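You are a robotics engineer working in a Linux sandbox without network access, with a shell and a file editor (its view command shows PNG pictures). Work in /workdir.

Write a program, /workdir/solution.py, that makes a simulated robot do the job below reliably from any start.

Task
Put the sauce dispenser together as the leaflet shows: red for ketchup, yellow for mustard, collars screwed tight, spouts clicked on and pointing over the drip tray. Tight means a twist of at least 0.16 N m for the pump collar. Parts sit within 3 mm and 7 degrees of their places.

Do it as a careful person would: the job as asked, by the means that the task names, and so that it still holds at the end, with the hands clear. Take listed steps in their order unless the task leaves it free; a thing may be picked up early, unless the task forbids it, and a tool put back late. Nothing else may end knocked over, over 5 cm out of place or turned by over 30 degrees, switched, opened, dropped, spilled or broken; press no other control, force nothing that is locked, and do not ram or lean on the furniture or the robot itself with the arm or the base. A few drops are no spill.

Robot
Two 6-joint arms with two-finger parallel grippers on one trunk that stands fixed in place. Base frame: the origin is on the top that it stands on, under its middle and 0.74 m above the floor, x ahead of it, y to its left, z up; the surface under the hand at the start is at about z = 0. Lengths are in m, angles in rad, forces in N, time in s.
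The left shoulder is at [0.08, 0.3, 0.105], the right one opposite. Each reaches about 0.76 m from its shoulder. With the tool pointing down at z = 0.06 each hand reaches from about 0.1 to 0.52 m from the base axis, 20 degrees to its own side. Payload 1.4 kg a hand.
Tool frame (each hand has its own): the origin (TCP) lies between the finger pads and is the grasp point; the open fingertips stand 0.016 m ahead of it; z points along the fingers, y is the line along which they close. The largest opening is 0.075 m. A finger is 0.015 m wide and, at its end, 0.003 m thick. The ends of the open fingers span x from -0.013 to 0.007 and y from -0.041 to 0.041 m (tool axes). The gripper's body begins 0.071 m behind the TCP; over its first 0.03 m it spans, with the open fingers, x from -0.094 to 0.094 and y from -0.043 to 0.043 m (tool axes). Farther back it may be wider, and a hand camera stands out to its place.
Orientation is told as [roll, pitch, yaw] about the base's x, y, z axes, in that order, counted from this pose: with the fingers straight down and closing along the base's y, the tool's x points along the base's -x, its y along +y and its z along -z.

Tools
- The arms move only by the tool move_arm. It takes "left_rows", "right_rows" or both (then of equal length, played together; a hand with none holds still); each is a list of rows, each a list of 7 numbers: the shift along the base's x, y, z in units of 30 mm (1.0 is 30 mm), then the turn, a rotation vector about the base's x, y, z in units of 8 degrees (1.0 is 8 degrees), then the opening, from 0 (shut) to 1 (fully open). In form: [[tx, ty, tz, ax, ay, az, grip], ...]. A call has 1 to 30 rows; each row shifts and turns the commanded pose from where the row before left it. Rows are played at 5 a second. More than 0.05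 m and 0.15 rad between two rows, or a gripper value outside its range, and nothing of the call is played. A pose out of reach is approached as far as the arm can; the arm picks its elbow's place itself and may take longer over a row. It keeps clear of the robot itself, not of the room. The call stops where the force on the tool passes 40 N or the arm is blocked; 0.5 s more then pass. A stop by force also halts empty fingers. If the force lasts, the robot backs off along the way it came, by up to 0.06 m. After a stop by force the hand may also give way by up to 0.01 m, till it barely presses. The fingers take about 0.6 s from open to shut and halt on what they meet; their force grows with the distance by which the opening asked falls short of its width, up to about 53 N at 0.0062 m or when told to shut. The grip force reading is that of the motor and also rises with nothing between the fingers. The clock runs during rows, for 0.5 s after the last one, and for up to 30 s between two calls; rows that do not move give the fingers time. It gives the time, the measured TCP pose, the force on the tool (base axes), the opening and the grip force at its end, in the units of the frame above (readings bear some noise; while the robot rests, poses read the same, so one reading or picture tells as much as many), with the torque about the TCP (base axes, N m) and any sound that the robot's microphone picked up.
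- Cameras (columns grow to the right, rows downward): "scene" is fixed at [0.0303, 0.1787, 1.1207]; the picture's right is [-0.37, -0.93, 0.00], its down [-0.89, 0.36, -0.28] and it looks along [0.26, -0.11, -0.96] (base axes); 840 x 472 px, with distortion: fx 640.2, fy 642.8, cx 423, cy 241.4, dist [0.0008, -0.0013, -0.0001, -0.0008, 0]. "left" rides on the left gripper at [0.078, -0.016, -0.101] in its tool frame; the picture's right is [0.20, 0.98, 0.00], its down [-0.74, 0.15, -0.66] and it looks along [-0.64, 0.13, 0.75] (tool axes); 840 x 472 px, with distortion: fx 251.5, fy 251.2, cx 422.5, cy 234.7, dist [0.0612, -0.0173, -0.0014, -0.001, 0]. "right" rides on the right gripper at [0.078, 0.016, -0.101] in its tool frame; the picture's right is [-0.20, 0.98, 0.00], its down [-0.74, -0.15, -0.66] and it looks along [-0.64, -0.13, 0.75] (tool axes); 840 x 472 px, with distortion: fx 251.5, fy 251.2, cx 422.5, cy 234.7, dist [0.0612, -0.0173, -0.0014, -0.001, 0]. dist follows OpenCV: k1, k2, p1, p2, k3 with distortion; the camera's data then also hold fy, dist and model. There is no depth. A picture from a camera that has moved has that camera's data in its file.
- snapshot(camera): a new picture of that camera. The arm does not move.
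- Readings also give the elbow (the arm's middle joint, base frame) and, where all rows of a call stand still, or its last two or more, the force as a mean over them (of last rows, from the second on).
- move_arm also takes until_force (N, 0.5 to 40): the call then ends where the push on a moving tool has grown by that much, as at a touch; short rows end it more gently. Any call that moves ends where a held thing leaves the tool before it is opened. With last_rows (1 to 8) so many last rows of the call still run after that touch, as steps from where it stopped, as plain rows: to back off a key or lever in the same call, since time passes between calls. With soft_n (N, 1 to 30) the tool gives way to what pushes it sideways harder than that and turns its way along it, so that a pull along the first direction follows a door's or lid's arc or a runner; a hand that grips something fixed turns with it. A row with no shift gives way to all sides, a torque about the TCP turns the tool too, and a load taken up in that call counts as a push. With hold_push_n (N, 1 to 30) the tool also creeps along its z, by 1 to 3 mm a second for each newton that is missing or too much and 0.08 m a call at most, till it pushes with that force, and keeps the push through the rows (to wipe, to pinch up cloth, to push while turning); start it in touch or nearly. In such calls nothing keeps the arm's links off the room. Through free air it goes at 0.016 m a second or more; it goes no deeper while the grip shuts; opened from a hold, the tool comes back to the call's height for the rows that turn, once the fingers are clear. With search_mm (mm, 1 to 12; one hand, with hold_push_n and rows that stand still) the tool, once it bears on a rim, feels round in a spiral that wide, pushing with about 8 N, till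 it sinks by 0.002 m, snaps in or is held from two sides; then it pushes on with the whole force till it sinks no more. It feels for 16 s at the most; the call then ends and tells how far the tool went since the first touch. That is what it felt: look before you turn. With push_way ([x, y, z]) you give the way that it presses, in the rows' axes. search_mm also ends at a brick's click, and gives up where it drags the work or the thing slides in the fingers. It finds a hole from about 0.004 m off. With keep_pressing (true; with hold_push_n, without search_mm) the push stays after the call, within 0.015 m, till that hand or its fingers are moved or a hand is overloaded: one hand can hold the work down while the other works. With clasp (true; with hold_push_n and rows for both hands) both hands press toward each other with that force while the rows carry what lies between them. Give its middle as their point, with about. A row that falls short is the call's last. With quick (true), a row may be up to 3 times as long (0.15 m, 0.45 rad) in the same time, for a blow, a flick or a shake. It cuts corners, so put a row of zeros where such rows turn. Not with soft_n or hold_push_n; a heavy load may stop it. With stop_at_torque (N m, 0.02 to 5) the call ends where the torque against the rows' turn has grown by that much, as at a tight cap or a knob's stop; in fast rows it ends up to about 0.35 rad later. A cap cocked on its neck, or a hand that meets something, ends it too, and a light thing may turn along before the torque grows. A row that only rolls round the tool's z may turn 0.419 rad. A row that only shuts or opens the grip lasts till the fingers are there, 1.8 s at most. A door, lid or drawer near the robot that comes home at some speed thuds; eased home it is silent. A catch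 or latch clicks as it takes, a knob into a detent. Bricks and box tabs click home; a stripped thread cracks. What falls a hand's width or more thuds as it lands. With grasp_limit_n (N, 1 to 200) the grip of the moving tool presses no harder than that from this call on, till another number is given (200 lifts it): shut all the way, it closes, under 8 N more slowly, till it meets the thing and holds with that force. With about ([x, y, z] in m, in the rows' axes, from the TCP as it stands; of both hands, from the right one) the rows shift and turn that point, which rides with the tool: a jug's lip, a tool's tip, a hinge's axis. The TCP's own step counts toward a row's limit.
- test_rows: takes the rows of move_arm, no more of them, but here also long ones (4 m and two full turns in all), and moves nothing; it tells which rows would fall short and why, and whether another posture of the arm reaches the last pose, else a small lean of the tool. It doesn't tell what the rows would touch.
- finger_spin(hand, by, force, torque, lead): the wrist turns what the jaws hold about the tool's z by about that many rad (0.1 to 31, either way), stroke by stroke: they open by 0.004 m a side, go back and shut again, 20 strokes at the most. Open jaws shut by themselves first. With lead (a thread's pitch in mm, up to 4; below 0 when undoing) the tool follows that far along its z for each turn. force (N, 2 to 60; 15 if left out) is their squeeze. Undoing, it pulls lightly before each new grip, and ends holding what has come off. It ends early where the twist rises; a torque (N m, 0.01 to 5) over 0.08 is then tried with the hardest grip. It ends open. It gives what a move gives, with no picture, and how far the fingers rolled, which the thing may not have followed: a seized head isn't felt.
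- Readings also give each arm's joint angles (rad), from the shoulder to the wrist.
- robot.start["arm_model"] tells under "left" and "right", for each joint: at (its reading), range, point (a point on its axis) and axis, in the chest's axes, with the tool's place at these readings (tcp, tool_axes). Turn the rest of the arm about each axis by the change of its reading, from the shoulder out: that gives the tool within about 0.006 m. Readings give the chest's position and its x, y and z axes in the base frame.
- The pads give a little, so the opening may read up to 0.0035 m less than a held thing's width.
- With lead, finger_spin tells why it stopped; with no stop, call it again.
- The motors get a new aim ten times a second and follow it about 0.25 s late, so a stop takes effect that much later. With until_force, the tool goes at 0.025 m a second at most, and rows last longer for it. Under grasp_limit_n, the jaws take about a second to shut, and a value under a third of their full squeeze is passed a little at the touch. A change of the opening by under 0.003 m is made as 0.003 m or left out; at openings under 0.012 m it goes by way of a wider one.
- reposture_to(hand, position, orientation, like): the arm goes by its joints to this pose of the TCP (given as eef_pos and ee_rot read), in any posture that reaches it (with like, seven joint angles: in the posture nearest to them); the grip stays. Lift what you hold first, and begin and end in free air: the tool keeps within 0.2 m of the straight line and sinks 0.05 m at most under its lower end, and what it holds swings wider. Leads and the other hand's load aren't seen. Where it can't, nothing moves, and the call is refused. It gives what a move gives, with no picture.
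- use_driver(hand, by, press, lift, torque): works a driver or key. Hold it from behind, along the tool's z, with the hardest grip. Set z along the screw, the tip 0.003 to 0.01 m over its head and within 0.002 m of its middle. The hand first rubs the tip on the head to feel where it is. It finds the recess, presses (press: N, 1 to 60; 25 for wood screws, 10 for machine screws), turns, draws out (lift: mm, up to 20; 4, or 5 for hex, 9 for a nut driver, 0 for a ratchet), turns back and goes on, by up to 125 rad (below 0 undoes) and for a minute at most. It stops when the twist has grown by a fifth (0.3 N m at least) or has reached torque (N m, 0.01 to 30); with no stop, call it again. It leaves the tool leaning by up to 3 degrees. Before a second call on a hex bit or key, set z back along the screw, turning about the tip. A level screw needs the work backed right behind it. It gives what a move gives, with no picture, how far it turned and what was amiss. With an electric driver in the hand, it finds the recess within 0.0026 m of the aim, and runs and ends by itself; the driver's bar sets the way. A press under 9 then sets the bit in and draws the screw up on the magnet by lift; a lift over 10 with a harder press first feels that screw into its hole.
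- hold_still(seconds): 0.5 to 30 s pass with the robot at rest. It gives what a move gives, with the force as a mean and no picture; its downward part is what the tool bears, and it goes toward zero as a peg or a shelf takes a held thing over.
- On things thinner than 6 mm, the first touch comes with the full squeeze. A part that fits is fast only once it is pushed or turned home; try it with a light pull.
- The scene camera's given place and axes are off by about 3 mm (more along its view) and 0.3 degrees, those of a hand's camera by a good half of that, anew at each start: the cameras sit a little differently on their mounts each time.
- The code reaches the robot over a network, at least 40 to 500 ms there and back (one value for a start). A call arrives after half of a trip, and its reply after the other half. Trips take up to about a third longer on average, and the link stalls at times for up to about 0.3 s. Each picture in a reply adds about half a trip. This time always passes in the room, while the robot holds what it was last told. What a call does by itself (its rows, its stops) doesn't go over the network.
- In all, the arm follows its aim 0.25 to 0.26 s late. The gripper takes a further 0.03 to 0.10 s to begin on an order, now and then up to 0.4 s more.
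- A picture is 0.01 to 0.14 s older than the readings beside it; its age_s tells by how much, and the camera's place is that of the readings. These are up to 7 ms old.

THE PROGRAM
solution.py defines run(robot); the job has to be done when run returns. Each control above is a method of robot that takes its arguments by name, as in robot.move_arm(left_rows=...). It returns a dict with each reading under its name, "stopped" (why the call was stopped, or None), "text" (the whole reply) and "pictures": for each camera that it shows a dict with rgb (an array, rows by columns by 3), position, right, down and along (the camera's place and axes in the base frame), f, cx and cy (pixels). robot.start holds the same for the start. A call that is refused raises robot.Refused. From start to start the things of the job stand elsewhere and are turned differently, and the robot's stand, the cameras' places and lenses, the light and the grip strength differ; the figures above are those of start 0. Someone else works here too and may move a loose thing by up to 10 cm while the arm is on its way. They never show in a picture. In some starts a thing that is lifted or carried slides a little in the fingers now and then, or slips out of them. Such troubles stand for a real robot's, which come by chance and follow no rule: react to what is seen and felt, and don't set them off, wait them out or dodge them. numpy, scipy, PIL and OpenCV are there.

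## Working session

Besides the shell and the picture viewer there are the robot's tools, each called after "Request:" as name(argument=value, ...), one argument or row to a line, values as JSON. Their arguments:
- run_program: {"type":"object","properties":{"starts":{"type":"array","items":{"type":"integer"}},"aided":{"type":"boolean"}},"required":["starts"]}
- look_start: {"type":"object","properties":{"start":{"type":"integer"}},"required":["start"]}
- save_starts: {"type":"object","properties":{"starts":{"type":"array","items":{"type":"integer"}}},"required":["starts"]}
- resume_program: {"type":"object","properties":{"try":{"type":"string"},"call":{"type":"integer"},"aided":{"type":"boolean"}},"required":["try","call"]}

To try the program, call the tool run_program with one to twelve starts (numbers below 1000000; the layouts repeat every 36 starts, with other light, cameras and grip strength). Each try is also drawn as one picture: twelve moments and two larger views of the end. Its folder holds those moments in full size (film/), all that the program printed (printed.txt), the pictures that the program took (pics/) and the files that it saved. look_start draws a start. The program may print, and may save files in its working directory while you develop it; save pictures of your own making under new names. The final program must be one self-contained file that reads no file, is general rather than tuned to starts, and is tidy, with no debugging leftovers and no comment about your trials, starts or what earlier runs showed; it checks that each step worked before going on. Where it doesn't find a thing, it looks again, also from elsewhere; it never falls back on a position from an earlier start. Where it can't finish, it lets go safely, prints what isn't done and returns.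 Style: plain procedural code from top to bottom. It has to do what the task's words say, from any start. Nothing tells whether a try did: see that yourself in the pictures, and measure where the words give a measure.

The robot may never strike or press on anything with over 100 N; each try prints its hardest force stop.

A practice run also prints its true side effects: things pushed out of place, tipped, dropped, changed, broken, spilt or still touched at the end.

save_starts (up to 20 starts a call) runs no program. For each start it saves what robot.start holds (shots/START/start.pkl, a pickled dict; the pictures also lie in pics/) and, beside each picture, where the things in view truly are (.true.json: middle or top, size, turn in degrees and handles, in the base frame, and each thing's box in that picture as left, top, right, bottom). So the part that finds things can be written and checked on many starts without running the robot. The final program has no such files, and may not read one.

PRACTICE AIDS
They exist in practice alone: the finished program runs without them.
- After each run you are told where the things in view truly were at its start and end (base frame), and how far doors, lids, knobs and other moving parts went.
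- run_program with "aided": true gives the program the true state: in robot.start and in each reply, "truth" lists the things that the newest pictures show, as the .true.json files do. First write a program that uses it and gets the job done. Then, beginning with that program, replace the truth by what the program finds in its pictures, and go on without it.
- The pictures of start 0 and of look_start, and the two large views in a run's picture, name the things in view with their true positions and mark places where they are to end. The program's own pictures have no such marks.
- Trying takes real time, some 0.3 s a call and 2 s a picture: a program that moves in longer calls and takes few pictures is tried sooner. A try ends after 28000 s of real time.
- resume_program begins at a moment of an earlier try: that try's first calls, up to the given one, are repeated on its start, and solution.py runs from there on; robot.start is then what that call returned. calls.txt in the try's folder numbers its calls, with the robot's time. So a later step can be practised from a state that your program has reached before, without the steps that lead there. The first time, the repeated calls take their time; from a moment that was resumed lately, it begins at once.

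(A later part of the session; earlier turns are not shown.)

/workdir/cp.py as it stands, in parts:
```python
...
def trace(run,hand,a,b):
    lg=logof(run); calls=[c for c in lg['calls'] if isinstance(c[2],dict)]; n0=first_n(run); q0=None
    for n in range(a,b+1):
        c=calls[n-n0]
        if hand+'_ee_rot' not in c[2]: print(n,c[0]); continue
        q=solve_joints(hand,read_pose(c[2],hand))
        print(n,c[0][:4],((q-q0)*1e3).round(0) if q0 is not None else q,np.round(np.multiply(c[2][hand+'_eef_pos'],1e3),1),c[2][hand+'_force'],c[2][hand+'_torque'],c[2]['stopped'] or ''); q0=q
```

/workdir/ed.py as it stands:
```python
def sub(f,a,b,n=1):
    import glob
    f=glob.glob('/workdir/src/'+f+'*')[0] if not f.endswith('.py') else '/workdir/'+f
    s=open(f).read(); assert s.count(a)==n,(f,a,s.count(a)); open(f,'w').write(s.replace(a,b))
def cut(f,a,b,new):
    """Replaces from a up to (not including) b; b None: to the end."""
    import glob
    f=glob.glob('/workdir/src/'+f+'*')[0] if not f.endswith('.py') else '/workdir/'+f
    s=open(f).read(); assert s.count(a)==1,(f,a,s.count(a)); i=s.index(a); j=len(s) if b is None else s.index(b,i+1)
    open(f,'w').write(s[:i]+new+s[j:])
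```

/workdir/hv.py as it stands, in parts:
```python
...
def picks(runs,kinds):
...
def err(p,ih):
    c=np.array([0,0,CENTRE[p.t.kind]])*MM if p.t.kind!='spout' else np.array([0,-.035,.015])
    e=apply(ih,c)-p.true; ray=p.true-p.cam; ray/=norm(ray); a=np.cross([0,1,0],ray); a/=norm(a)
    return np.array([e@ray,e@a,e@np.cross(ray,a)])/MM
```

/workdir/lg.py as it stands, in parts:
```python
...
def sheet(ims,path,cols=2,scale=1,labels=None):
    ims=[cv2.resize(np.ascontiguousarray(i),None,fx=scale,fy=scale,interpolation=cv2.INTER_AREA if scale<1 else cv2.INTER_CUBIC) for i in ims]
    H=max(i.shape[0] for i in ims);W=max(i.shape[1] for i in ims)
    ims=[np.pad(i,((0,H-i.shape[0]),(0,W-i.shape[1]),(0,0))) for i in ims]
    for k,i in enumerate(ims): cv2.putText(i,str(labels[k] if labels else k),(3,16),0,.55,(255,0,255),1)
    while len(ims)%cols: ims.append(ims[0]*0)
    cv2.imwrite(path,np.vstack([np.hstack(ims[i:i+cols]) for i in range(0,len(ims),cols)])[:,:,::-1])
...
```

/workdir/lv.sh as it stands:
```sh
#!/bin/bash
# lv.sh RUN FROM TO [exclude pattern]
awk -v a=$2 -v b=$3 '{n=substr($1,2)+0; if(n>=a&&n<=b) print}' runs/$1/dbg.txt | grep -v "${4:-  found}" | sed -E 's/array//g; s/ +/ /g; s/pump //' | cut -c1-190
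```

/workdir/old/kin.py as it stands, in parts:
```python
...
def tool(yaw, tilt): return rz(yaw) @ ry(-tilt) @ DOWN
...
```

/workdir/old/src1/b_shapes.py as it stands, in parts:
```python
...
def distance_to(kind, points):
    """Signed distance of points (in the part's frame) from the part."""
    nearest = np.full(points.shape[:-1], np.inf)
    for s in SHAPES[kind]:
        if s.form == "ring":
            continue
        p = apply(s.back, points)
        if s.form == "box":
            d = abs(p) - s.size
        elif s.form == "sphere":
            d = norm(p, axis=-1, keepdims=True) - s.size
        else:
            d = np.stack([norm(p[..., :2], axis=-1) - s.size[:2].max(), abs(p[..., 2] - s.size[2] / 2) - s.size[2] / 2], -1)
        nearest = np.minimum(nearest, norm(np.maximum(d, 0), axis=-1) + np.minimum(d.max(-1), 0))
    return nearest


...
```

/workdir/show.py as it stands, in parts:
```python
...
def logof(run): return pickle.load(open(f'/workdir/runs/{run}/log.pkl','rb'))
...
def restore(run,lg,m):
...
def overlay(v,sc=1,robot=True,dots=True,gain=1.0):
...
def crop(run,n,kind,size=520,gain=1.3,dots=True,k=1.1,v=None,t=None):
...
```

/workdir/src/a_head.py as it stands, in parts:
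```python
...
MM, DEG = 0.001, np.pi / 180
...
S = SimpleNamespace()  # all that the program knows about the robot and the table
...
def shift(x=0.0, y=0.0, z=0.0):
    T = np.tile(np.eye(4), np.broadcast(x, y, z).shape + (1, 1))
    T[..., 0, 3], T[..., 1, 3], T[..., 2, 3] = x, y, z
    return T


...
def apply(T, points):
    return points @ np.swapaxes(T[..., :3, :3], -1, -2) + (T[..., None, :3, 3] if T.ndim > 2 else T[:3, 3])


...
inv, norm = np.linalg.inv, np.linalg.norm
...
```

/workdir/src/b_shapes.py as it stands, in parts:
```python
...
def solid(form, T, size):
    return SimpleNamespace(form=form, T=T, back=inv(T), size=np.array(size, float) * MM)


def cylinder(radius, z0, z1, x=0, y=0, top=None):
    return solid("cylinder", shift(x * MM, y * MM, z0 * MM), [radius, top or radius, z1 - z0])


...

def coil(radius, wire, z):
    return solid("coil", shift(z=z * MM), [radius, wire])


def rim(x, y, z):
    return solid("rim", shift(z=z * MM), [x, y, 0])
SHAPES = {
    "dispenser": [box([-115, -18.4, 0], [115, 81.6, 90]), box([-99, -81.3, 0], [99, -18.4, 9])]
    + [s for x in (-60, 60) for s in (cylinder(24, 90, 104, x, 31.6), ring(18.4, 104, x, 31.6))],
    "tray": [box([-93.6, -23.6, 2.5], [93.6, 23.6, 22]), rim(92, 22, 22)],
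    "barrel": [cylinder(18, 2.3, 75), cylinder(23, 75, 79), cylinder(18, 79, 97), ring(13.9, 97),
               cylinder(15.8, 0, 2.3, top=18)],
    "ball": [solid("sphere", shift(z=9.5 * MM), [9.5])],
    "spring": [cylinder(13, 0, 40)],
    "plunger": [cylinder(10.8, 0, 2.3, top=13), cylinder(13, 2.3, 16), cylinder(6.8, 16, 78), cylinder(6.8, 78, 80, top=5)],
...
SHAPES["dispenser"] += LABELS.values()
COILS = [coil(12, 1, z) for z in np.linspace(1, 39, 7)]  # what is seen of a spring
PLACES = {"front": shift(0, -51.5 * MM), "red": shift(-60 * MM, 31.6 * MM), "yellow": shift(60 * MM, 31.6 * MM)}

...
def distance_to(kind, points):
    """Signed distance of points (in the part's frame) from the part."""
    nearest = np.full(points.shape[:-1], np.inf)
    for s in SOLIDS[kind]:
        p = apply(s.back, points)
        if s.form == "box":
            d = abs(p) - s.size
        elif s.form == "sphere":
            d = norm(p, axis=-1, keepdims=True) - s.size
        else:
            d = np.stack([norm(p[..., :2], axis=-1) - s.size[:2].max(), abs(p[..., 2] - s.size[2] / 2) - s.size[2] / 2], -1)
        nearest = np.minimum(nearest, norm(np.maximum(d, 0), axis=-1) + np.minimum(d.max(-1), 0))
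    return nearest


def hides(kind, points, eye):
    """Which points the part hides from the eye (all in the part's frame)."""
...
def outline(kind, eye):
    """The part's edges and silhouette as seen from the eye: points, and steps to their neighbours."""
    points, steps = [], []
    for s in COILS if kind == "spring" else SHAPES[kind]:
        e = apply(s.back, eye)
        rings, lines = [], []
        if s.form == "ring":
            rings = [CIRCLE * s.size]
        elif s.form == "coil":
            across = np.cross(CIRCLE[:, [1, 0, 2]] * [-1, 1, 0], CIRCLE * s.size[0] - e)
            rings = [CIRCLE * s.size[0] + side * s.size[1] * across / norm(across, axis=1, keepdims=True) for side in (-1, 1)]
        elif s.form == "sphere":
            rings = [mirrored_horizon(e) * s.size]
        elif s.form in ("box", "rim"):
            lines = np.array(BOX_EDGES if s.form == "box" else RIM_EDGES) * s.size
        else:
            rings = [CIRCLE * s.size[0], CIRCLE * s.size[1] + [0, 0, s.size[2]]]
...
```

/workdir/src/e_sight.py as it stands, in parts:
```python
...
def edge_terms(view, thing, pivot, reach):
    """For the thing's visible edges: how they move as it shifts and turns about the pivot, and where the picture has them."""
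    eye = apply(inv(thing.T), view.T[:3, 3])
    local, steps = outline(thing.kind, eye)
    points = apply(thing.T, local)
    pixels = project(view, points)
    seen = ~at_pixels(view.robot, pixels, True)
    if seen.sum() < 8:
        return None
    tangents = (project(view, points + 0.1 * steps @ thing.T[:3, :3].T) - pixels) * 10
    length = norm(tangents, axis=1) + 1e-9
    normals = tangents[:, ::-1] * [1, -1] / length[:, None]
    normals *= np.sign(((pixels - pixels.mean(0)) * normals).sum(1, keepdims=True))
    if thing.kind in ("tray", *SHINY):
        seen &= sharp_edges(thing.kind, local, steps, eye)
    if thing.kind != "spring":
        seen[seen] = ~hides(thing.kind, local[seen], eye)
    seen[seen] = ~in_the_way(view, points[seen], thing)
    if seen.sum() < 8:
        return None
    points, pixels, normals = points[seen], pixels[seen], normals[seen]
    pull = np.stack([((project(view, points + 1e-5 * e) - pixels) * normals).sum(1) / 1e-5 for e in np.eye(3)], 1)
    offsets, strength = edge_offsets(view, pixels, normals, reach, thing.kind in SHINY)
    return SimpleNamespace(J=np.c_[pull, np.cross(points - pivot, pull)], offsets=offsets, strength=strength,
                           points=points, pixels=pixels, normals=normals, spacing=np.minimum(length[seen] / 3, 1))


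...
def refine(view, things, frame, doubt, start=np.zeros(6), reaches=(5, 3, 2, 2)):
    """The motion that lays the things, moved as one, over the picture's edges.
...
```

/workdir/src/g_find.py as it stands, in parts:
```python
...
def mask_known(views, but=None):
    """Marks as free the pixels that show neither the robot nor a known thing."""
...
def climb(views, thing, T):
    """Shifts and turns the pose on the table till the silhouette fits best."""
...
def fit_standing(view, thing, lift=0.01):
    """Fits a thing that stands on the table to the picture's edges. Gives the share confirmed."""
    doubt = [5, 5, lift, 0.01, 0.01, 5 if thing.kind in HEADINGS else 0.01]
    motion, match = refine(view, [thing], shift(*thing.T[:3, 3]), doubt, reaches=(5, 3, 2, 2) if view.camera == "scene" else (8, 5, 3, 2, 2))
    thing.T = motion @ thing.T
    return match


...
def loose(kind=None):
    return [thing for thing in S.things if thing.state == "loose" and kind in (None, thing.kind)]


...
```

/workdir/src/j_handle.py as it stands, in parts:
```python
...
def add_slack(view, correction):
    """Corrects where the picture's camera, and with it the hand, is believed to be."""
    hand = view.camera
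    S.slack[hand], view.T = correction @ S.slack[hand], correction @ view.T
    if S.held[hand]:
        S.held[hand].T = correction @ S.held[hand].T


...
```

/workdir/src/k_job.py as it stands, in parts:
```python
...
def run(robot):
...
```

View /workdir/v/a.png

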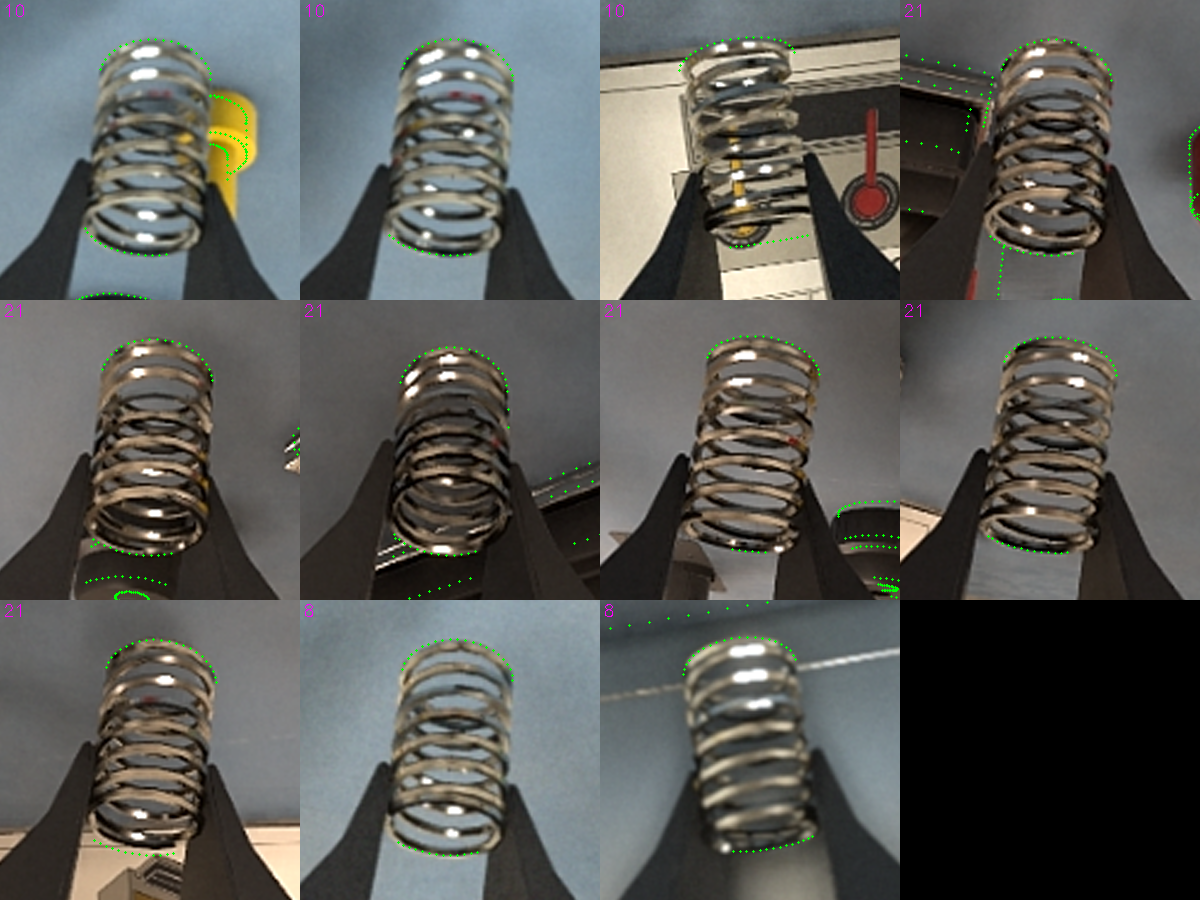

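```bash
cd /workdir && python3 - <<'E'
from ed import *
sub('b','''def coil(radius, wire, z):
    return solid("coil", shift(z=z * MM), [radius, wire])


''','')
sub('b','COILS = [coil(12, 1, z) for z in np.linspace(1, 39, 7)]  # what is seen of a spring\n','')
sub('b','for s in COILS if kind == "spring" else SHAPES[kind]:','for s in SHAPES[kind]:')
cut('b','        elif s.form == "coil":','        elif s.form == "sphere":\n            rings','')
sub('b','"spring": [cylinder(13, 0, 40)]','"spring": [cylinder(12.7, 0.3, 39.7)]')
sub('e','''    if thing.kind != "spring":
        seen[seen] = ~hides(thing.kind, local[seen], eye)
''','''    seen[seen] = ~hides(thing.kind, local[seen], eye)
''')
E
cat > t.py <<'E'
from hv import *
import hv,show
np.set_printoptions(precision=1)
P=picks([r[5:] for r in sorted(glob.glob('runs/021*'))],sys.argv[1:]); ims=[]
for p in P:
    lg=logof(p.run); L=p.loose; h=p.hand; slack=np.eye(4); T=L.t.T
    for m in (L.m0,L.m):
        v=restore(p.run,lg,m); S.slack=dict(S.slack); old=S.slack[h]; add_slack(v,slack@inv(old))
        t=min(loose(p.t.kind),key=lambda t:norm(t.T[:2,3]-T[:2,3])); t.T=T
        mask_known([v],t); t.T=climb([v],t,T); ma0=fit_standing(v,t,2); add_slack(v,shift(z=-t.T[2,3])); T=t.T=shift(z=-t.T[2,3])@t.T; slack=S.slack[h]
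    ims.append(crop(None,0,0,300,v=v,t=t,k=1.4))
    nom=inv(slack@inv(old)@L.tool)@T; nom=shift(y=-apply(nom,np.array([0,0,.032 if t.kind=='spring' else .0095]))[1])@nom
    v=restore(p.run,lg,p.m); t=[t for t in S.things if t.state=='held'][0]; tool=p.tool
    res=[]
    for doubt in ([1.5,1.5,1.5,1,1,.5],[3,1.5,3,1,1,.5],[30,30,30,1,1,.5]):
        t.T=tool@nom
        mo,ma=refine(v,[t],tool,doubt,reaches=(4,3,2,2)); res.append((err(p,inv(tool)@mo@t.T),round(float(ma),2)))
    print(p.run[9:],p.hand[0],round(p.tilt),'was',err(p,p.nom),'nom',err(p,nom),round(ma0,2),round(slack[2,3]/MM,1),*res)
sheet(ims,'v/a.png',4,1,[p.run[9:] for p in P])
E
python3 t.py spring| sed 's/array//g';python3 t.py ball | sed 's/array//g' | cut -c1-80
```

```text
10 l 24 was [ 2.2 -1.4 -1.9] nom [ 0.3 -0.9 -1.7] 0.8 0.2 (([ 0.7, -0.6, -0.2]), 0.64) (([ 1. , -0.6, -0.2]), 0.67) (([ 1.6, -0.5,  0.3]), 0.67)
10 l 25 was [ 1.2 -1.5 -1.9] nom [-1.4 -0.4 -1.6] 0.53 -0.1 (([-1.4, -1.1, -0.4]), 0.62) (([ 0.7, -0.5, -0.4]), 0.78) (([ 1.7, -0.5, -0.1]), 0.75)
10 r 45 was [-1.7 -1.3  0.7] nom [-7.4 -0.7  0. ] 0.55 0.2 (([-7.6, -1.2, -0.8]), 0.44) (([-9.3, -1.6, -0.6]), 0.51) (([-11.9,  -2. ,  -0.6]), 0.46)
21 l 24 was [ 3.7 -0.8 -1.4] nom [-0.3 -0.5 -0.9] 0.63 -1.0 (([-0.2, -1.1, -0.2]), 0.66) (([-0.4, -1.1, -0.1]), 0.66) (([-0.4, -1.2, -0. ]), 0.68)
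21 l 24 was [ 5.7 -1.1 -1.4] nom [ 1.6 -1.2 -0.9] 0.75 -1.8 (([ 0.9, -0.9, -0.4]), 0.74) (([ 0.1, -0.9, -0.3]), 0.78) (([-0.4, -0.8, -0.1]), 0.76)
21 l 11 was [ 3.  -1.6 -1.5] nom [ 0.1 -0.9 -1.1] 0.77 -1.5 (([-0. , -1. , -0.6]), 0.82) (([-0.3, -1. , -0.6]), 0.84) (([-0.4, -1. , -0.5]), 0.84)
21 l 37 was [ 6.2 -0.8 -2.3] nom [ 1.  -1.  -1.7] 0.81 -1.8 (([ 0.5, -0.1, -1. ]), 0.86) (([-0. , -0.1, -1. ]), 0.84) (([-0.4, -0.1, -0.9]), 0.84)
21 l 33 was [ 0.4 -0.6 -1.3] nom [-1.1 -0.4 -1.1] 0.74 -0.1 (([-0.8, -0.6, -0.5]), 0.78) (([-0.6, -0.6, -0.5]), 0.78) (([-0.5, -0.6, -0.5]), 0.85)
21 l 24 was [ 2.4 -0.7  0.4] nom [ 2.2 -0.9  0.4] 0.66 1.2 (([ 2.3, -0.7,  0.6]), 0.85) (([ 2.4, -0.7,  0.6]), 0.88) (([-1.9, -1.5,  0.6]), 0.71)
8 l 25 was [ 0.2 -0.5 -0.4] nom [-1.6  0.2 -0.2] 0.73 0.1 (([-1.8, -0.3, -1. ]), 0.66) (([-2. , -0.4, -1. ]), 0.72) (([-2.6, -0.4, -1.2]), 0.72)
8 r 35 was [4.2 0.2 2.1] nom [0.2 0.6 1.5] 0.66 -0.7 (([ 0.5, -0. ,  0.6]), 0.82) (([ 0.6, -0.1,  0.6]), 0.82) (([ 0.8, -0. ,  0.6]), 0.82)
1 r 25 was [-3.9 -0.3  0.9] nom [-5.1 -0.4  0.7] 0.74 -0.5 (([-5.1, -0.4,  0.6])
10 r 23 was [-1.  -1.2  0.6] nom [-1.2 -1.2  0.6] 0.65 -0.3 (([-1.2, -0.9,  0.6]
10 r 23 was [-5.5  0.3  0.5] nom [-5.5  0.3  0.5] 0.64 0.1 (([-5.5,  0.6,  0.4])
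21 r 35 was [-3.7  0.8 -0.7] nom [-3.7  0.8 -0.7] 0.56 0.0 (([-3.7,  0.5, -0.5])
21 r 23 was [-0.4 -0.  -1. ] nom [-0.4 -0.  -1. ] 0.63 -0.0 (([-0.4,  0.3, -0.9]
5 r 34 was [-2.6  1.5  0.1] nom [-2.7  1.5  0.1] 0.62 -0.2 (([-2.7,  0.9,  0.3])
6 r 26 was [-4.1 -0.4  1.4] nom [-4.1 -0.4  1.4] 0.71 -0.0 (([-4.1, -0.4,  1.3])
6 r 37 was [-0.2 -0.5 -0.3] nom [-0.1 -0.5 -0.3] 0.73 0.1 (([-0.2,  0. , -0.3]),
8 r 22 was [-3.5 -0.4  0.9] nom [-3.7 -0.4  0.8] 0.77 -0.2 (([-3.7, -0.8,  0.9])
8 r 22 was [-3.8  0.6  0.6] nom [-3.8  0.5  0.6] 0.66 0.0 (([-3.8,  0.5,  0.6]),
```

```bash
cd /workdir && for s in 21 9 10; do echo == $s; ./lv.sh 021_start$s 15 100 "  found\|refit\|calib\|SURVEY" | sed -n '1,/DONE tray/p' | cut -c1-170 | head -22; done; grep -n "PICK collar" runs/021_start10/dbg.txt
```

```text
== 21
[33 61s] PICK tray left 1.73 tilt 0 0 at [0.468 0.403] to [0.265 0.069 0.005]
[36 74s] loose tray 0.71 0.77 [-2.44 -0.651 0. ] err [-3. -0.2 1.2 -0.5]
[38 76s] loose tray 0.69 0.69 [ 0.393 -1.037 0. ] err [-2.6 -1.2 1.2 -0.1]
[39 78s] miss [ 0.357 -0.52 -1.244]
[42 80s] slid? 0.82 0.87 [ 0.264 0.126 0.347 0.071 -0.148 0.171]
[42 80s] lifted 2.2 held 0.50 0.82 [ 1.049 -0.56 -7.729 2.232 0.038 -0.086] err [-1.7 -1.8 -6.8 0.1]
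[44 86s] high bear 0.75 [-0.539 -2.108 -0.401 -0.271 0.035 0.02 ] held 0.75 0.75 [-0.351 0. 0.137 2.19 0.096 0.068] rel (([-0.1, -1.4, -5.4]), 1) aim [0. 0. 0.]
[53 93s] lined 2 5 1.1 bear 0.80 [-1.461 -2.588 -0.031 -0.265 0.098 -0.055] held 0.72 0.75 [-0.273 -0. 0.145 1.579 0.103 0.113] rel (([-0. , -1.3, -5.9]), 1)
[59 99s] sunk [46.0, 42.1, 40.5, 40.4, 39.8] 2.639811097828071 (([ -2.7, 2. , -18.1]), 1)
[62 113s] rubbed [-0.979 0.47 -2.039] [-1.8, 2.8, -0.1]
[66 117s] seated 0.71 [ 0.327 0.197 0.157 -1.191 0.714 -0.079] bear 0.77 [-1.531 -1.738 -0.343 -0.272 0.177 -0.223] ('drip tray', [0.265, 0.071, 0.018], 89.0, 9, [0.004, 
[66 117s] DONE tray front
== 9
[33 79s] PICK tray left 2.25 tilt 12 12 at [0.567 0.317] to [0.357 0.005 0.005]
[36 94s] loose tray 0.68 0.46 [ 4.07 34.269 0. ] err [ 19.3 -61.5 1.2 -0.3]
[36 94s] SETBACK the tray has been moved
[37 94s] PICK tray left 2.85 tilt 15 15 at [0.571 0.351] to [0.357 0.005 0.005]
[40 103s] loose tray 0.41 0.75 [-18.501 61.344 0. ] err [ 0.8 -0.2 1.2 -0.7]
[40 103s] SETBACK the tray has been moved
[41 103s] PICK tray left 3.46 tilt 0 0 at [0.553 0.413] to [0.357 0.005 0.005]
[44 112s] loose tray 0.71 0.84 [ 2.536 -1.706 0. ] err [ 3.3 -1.9 1.2 -0.8]
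[47 117s] loose tray 0.68 0.76 [-0.041 -0.632 0. ] err [ 3.3 -2.5 1.2 -0.5]
[53 127s] miss [ 0.084 -0.529 1.684]
[56 131s] slid? 0.67 0.79 [-0.191 0.354 0.258 0.517 0.067 0.264]
[56 131s] lifted 1.9 held 0.33 0.67 [-0.71 0.526 -5.48 1.363 0.443 0.394] err [ 2.6 -1.6 -4.8 0.2]
[58 139s] slid? 0.45 0.72 [-1.318 -0.313 -7.325 -0.537 2.605 -0.116]
[58 139s] slid? 0.72 0.77 [-0.136 -0.039 -0.459 -0.046 0.36 -0.028]
[58 139s] high bear 0.76 [ 0.67 0.615 0.178 0.358 -0.136 0.271] held 0.45 0.72 [ 0.055 0.027 -6.064 -0.537 2.605 -0.116] rel (([ 1.3, 1.2, -9.3]), 3) aim [0. 0. 0.]
[99 196s] lined 7 32 1.7 bear 0.72 [ 0.667 0.216 0.709 0.428 -0.246 0.241] held 0.68 0.69 [ 0.008 0.03 0.172 -0.016 0.232 0.02 ] rel (([ 1.3, 1.1, -10.4]), 1)
== 10
[33 68s] PICK tray left 2.33 tilt 0 0 at [0.518 0.19 ] to [0.301 0.103 0.005]
[36 80s] loose tray 0.54 0.79 [-3.082 1.673 0. ] err [-3.8 2. 1.2 -0.5]
[38 83s] loose tray 0.56 0.81 [-0.472 -2.663 0. ] err [-4.3 -0.6 1.2 -0.6]
[39 85s] miss [ 0.226 -1.088 0.049]
[42 88s] lifted 2.0 held 0.51 0.90 [-1.516 0.963 -2.719 2.438 0.028 0.557] err [-3.8 1.1 -0.2 -0.2]
[44 94s] slid? 0.65 0.87 [ 0.113 -0.265 -0.16 -0.023 -0.038 0.236]
[44 94s] high bear 0.76 [-1.842 0.843 -0.017 0.318 0.244 -0.2 ] held 0.65 0.87 [ 0.008 -0.375 -0.188 -0.023 -0.038 0.236] rel (([ 1.9, -1.1, 0.1]), 1) aim [0. 0. 0.]
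[49 99s] lined 1 2 0.5 bear 0.74 [-1.854 0.158 -0.078 -0.036 0.162 -0.112] held 0.87 0.88 [ 0.006 -0.074 -0.234 0.013 0.027 0.027] rel (([ 2.4, -1. , -0.8]), 2)
[54 105s] sunk [40.6, 38.2, 37.8, 37.6] 7.353407513790628 (([ 0.3, 0.2, -7.4]), 2)
[57 119s] rubbed [-0.754 -0.831 -6.075] [-2.1, 1.4, -0.5]
[61 124s] seated 0.72 [-0.374 -0.209 0.043 0.123 -0.911 0.333] bear 0.75 [-1.526 0.183 -0.12 0.207 0.012 -0.18 ] ('drip tray', [0.3, 0.103, 0.015], -178.0, 0, [0.004, 0.0
[61 124s] DONE tray front
177:[616 803s] PICK collar right 1.36 tilt 35 35 at [ 0.365 -0.252] to [0.363 0.021 0.104]
214:[814 1161s] PICK collar left 1.33 tilt 24 24 at [0.534 0.436] to [0.243 0.018 0.104]
```

```bash
cd /workdir && cat > t.py <<'E'
from cp import *
ims=[];labs=[]
for run,ns in [('021_start21',[38,42,53,66]),('021_start9',[47,56,58,99])]:
    lg=logof(run)
    for n in ns:
        m=[m for m in lg['views'] if m['n']==n][-1]; v=restore(run,lg,m)
        ims.append(overlay(v,1.5,False,True,1.5)[100:600,250:1010]); labs.append(f"{run[4:]} {n} {m['tag']}")
sheet(ims,'v/a.png',2,1,labs)
E
python3 t.py; ./lv.sh 021_start10 814 860 | cut -c1-200
```

```text
[814 1161s] PICK collar left 1.33 tilt 24 24 at [0.534 0.436] to [0.243 0.018 0.104]
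[817 1168s] loose collar 0.59 0.75 [-5.456 -2.24 0. ] err [-4.5 -1.1 -0. ]
[822 1175s] loose collar 0.6 0.69 [0.063 0.916 0. ] err [-4.4 -0.2 -0. ]
[828 1183s] miss [-1.149 -1.018 -2.011]
[831 1186s] lifted 48.2 held 0.39 0.76 [-0.369 1.022 -0.001 0.308 -0.141 0.012] err [-3.9 2.6 -0. ]
[833 1192s] refit plunger [0.]
[833 1192s] rod [-0. -0.]
[833 1192s] high bear 0.78 [ 1.124 -0.583 1.335 -0.23 -0.173 0.145] held 0.72 0.73 [ 0.188 0.075 -0.089 -0.072 -0.186 -0. ] rel (([0.1, 0.2, 0.3]), 3) aim [0. 0. 0.]Traceback (most recent call last):
  File "/workdir/t.py", line 6, in <module>
    m=[m for m in lg['views'] if m['n']==n][-1]; v=restore(run,lg,m)
      ~~~~~~~~~~~~~~~~~~~~~~~~~~~~~~~~~~~~~^^^^
IndexError: list index out of range
```

```bash
cd /workdir && sed -i 's/m=\[m for m in lg\[.views.\] if m\[.n.\]==n\]\[-1\]/m=min(lg["views"],key=lambda m:abs(m["n"]-n))/' t.py && python3 t.py; ./lv.sh 021_start10 834 1000 | cut -c1-200 | head -24;  python3 -c "
from cp import *
trace('021_start10','left',833,845)"
```

```text
[880 1245s] lined 7 32 3.9 bear 0.76 [ 1.292 0.257 0.816 -0.097 0.089 0.08 ] held 0.74 0.72 [ 0.128 0.065 -0.146 -0.127 -0.245 0.043] rel (([1.3, 2.3, 4.4]), 9)
[887 1253s] sunk False [188.1, 185.7, 185.6, 182.3, 182.2, 181.8] [5.518 4.433 0.169] [2.273 1.922 0.169]
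[889 1254s] high bear 0.74 [ 1.42 0.06 0.449 -0.087 0.07 0.076] held 0.72 0.73 [ 0.096 0.148 -0.369 -0.152 -0.265 0.052] rel (([0. , 0.3, 0.1]), 10) aim [-0.19 0.242 0.586]
[924 1293s] slid? 0.63 0.74 [ 0.434 -0.063 -0.405 -0.424 -0.487 0.103]
[933 1303s] lined 7 32 2.9 bear 0.77 [ 1.05 0.399 0.838 -0.102 0.033 0.087] held 0.73 0.73 [ 0.029 -0.013 -0.075 -0.079 -0.162 0.03 ] rel (([1.4, 1.1, 0.1]), 9)
[938 1309s] sunk False [185.4, 182.6, 182.2, 182.3] [ 2.574 2.424 -0.232] [ 1.344 1.623 -0.232]
[940 1311s] high bear 0.76 [ 1.466 0.343 0.66 -0.06 0.097 0.09 ] held 0.72 0.71 [ 0.008 0.017 -0.086 -0.15 -0.218 0.045] rel (([-0.7, -0.1, -0.2]), 10) aim [-0.516 0.118 0.547]
[954 1326s] lined 2 8 1.2 bear 0.75 [ 1.051 0.295 0.776 -0.119 0.048 0.046] held 0.73 0.72 [ 0.036 0.03 -0.11 -0.233 -0.219 0.027] rel (([-0.4, -0.1, 0.3]), 3)
[959 1333s] sunk False [185.0, 183.6, 183.7, 183.4] [0.423 0.959 0.592] [-0.805 0.99 0.592]
[961 1334s] high bear 0.74 [ 1.325 -0.234 0.966 -0.131 0.073 0.059] held 0.74 0.73 [-0.011 0.076 -0.085 -0.274 -0.248 0.031] rel (([ 0. , -0.5, -0.3]), 3) aim [-0.275 -0.725 0.686]
[971 1345s] lined 1 4 0.7 bear 0.76 [ 0.963 0.005 0.964 -0.423 0.005 0.112] held 0.72 0.73 [-0.011 0.076 -0.086 -0.256 -0.226 0.021] rel (([0. , 0. , 0.3]), 2)
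[975 1351s] sunk False [184.1, 183.6, 183.6] [3.167 0.214 0.779] [-0.269 -0.359 0.779]
[977 1352s] high bear 0.72 [ 1.459 -0.145 0.776 -0.122 -0.097 0.099] held 0.72 0.72 [-0.021 0.113 -0.074 -0.233 -0.194 0.019] rel (([-0.1, 0.1, 0.1]), 3) aim [-1.279 0.595 0.956]
[988 1364s] lined 2 5 0.7 bear 0.76 [ 1.105 0.04 0.95 -0.135 0.018 0.048] held 0.73 0.70 [-0.013 0.101 -0.081 -0.292 -0.233 0.018] rel (([-0.7, -0.5, 0.1]), 1)
[992 1369s] sunk True [184.9, 180.5, 176.3] [ 0.408 1.456 -6.96 ] [-0.85 0.162 -6.96 ]
[995 1374s] lowered [0.561 3.642 5.836] [1.5, -2.7, 5.9]
[998 1378s] refit collar [0.23 0.67 0.34]
[998 1378s] seated 0.67 [ 1.192 0.242 11.102 -8.484 3.649 0. ] bear 0.81 [ 0.729 -0.345 0.985 -0.218 0.06 0.05 ] ('collar', [0.245, 0.022, 0.128], -20.0, 15, [0.1, 0.155])
[998 1378s] DONE collar yellow
[998 1378s] SCREW left 12 [-300. -180.] 1.71
833 snapshot
834 move [-0.953  0.155  1.218  1.398 -0.079 -0.016] [243.7  20.2 233.6] [-0.4, -0.3, -0.7] [-0.04, -0.04, 0.0] 
835 move [ 0. -0.  1. -5. -1.  0.] [244.2  19.2 233.8] [-1.0, -0.2, -2.0] [-0.04, 0.03, 0.03] 
836 move [-1. -1.  1. -2.  1. -1.] [244.2  18.8 233.9] [0.3, -0.4, -0.6] [-0.06, 0.01, 0.07] 
837 move [  8.   3.  -4.   0. -16.  -1.] [244.7  18.1 234.2] [-0.3, -0.9, -1.2] [-0.01, -0.01, 0.07] 
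838 move [0. 0. 0. 0. 0. 0.] [244.7  18.1 234.2] [0.3, 0.7, -1.8] [-0.06, -0.04, 0.06] 
839 move [-2. -1.  1.  2. -1. -2.] [243.7  18.2 234.3] [-1.7, 1.7, -3.1] [-0.08, -0.07, 0.05] 
840 move [ -10.  -82.  241. -179.   31.    3.] [243.6  21.3 199.8] [0.5, -0.4, 0.2] [0.0, 0.04, -0.01] 
841 snapshot
842 move [ 2. 12. -3. -3.  0. 17.] [244.8  19.2 197. ] [-1.1, 0.0, -1.8] [-0.04, -0.02, -0.04] 
843 move [ 9.  5.  1. -1. -2. 14.] [246.7  19.9 195. ] [0.1, -2.0, -0.6] [0.01, -0.04, -0.02] 
844 move [  5.   0.   0.  -3. -23.  -3.] [245.4  18.1 195.4] [0.8, -2.5, 0.3] [0.0, -0.04, 0.04] 
845 move [ 5. -0.  1. -1.  1. 14.] [246.5  18.8 195.4] [0.6, -1.1, -0.3] [-0.03, -0.04, 0.03] 
```

View /workdir/v/a.png

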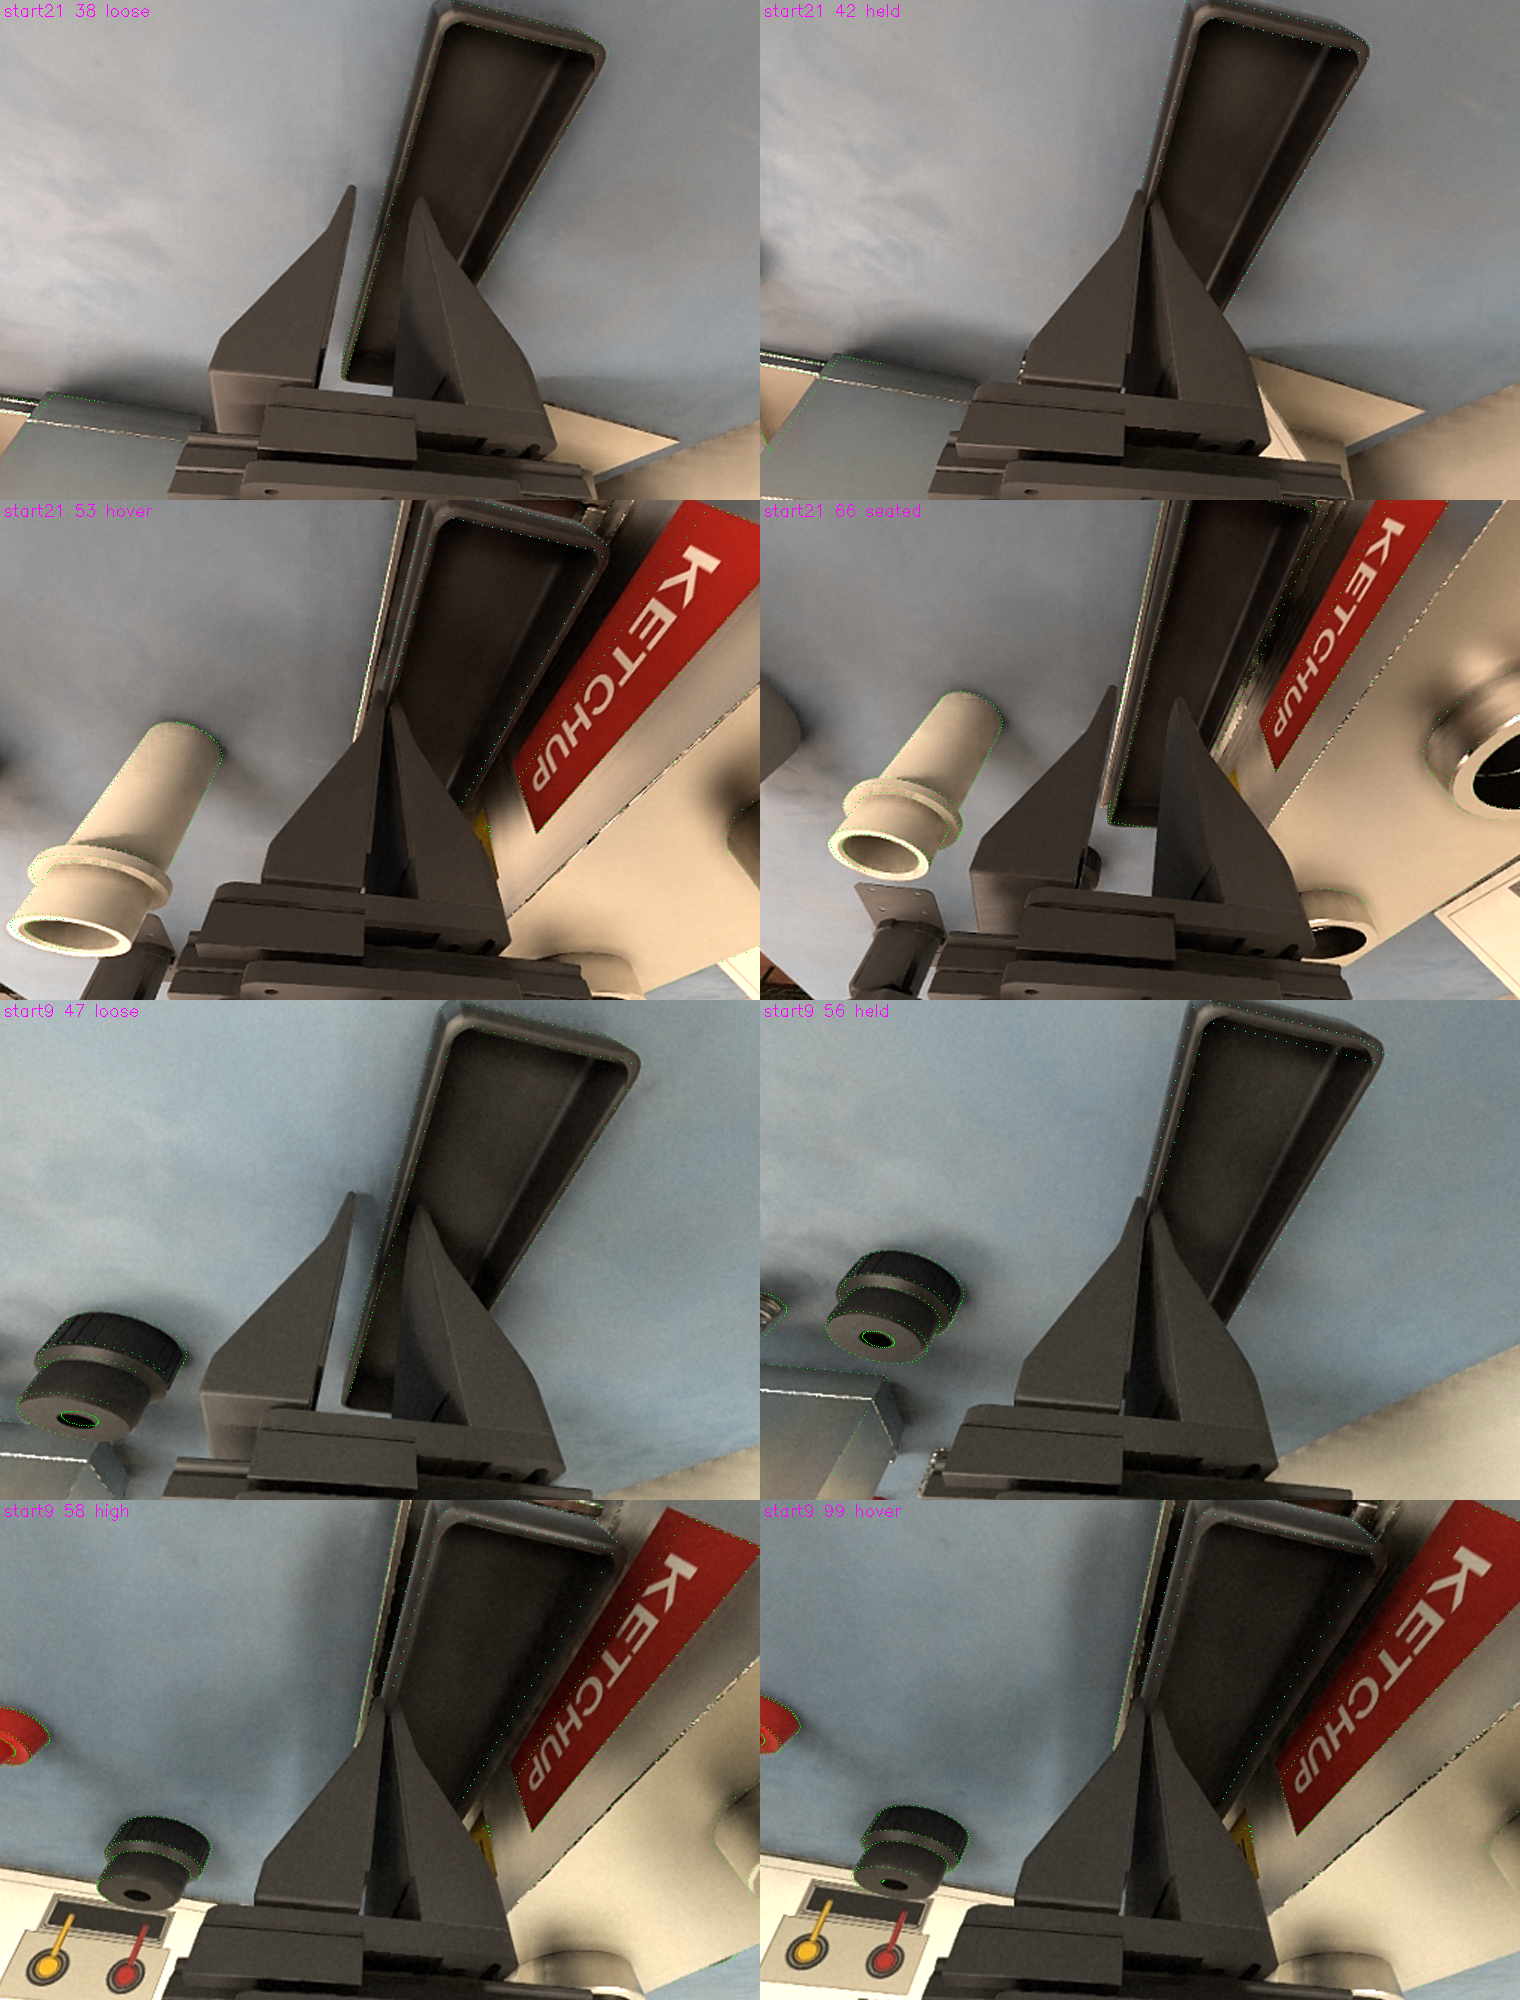

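```bash
cd /workdir && cat > t.py <<'E'
from cp import *
lg=logof('021_start21'); last=None
for m in lg['views']:
    t=[t for t in m['truth'] if t['name']=='drip tray']; d=[t for t in m['truth'] if t['name']=='sauce dispenser']
    if t and m['n']>50:
        s=(t[0]['centre'],t[0]['tilt'],t[0]['yaw'],t[0]['foot_top_z'],d and (d[0]['centre'],d[0]['yaw']))
        if s!=last: print(m['n'],m['tag'],s)
        last=s
print(t[0])
ims=[];labs=[]
V=[m for m in lg['views'] if m['tag'] in('high','seated') and 66<=m['n']<170]
for m in V[:4]:
    v=restore('021_start21',lg,m); t=[t for t in S.things if t.kind=='tray'][0]
    ims.append(crop(None,0,0,600,1.6,False,0.9,v=v,t=t)); labs.append(str(m['n']))
sheet(ims,'v/a.png',2,1,labs)
E
python3 t.py | head -12
```

```text
53 hover ([0.266, 0.068, 0.033], 1, 89.0, [0.02, 0.046], ([0.317, 0.068, 0.052], -91.0))
66 seated ([0.265, 0.071, 0.018], 9, 89.0, [0.004, 0.033], ([0.317, 0.068, 0.052], -91.0))
633 high ([0.265, 0.071, 0.018], 8, 89.0, [0.004, 0.033], ([0.317, 0.068, 0.052], -91.0))
671 high ([0.265, 0.071, 0.018], 8, 89.0, [0.004, 0.033], ([0.318, 0.068, 0.052], -91.0))
1136 screw ([0.263, 0.07, 0.019], 9, 90.0, [0.004, 0.033], ([0.318, 0.068, 0.052], -91.0))
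{'name': 'drip tray', 'centre': [0.263, 0.07, 0.019], 'size': [0.188, 0.048, 0.022], 'yaw': 90.0, 'tilt': 9, 'foot_top_z': [0.004, 0.033]}
```

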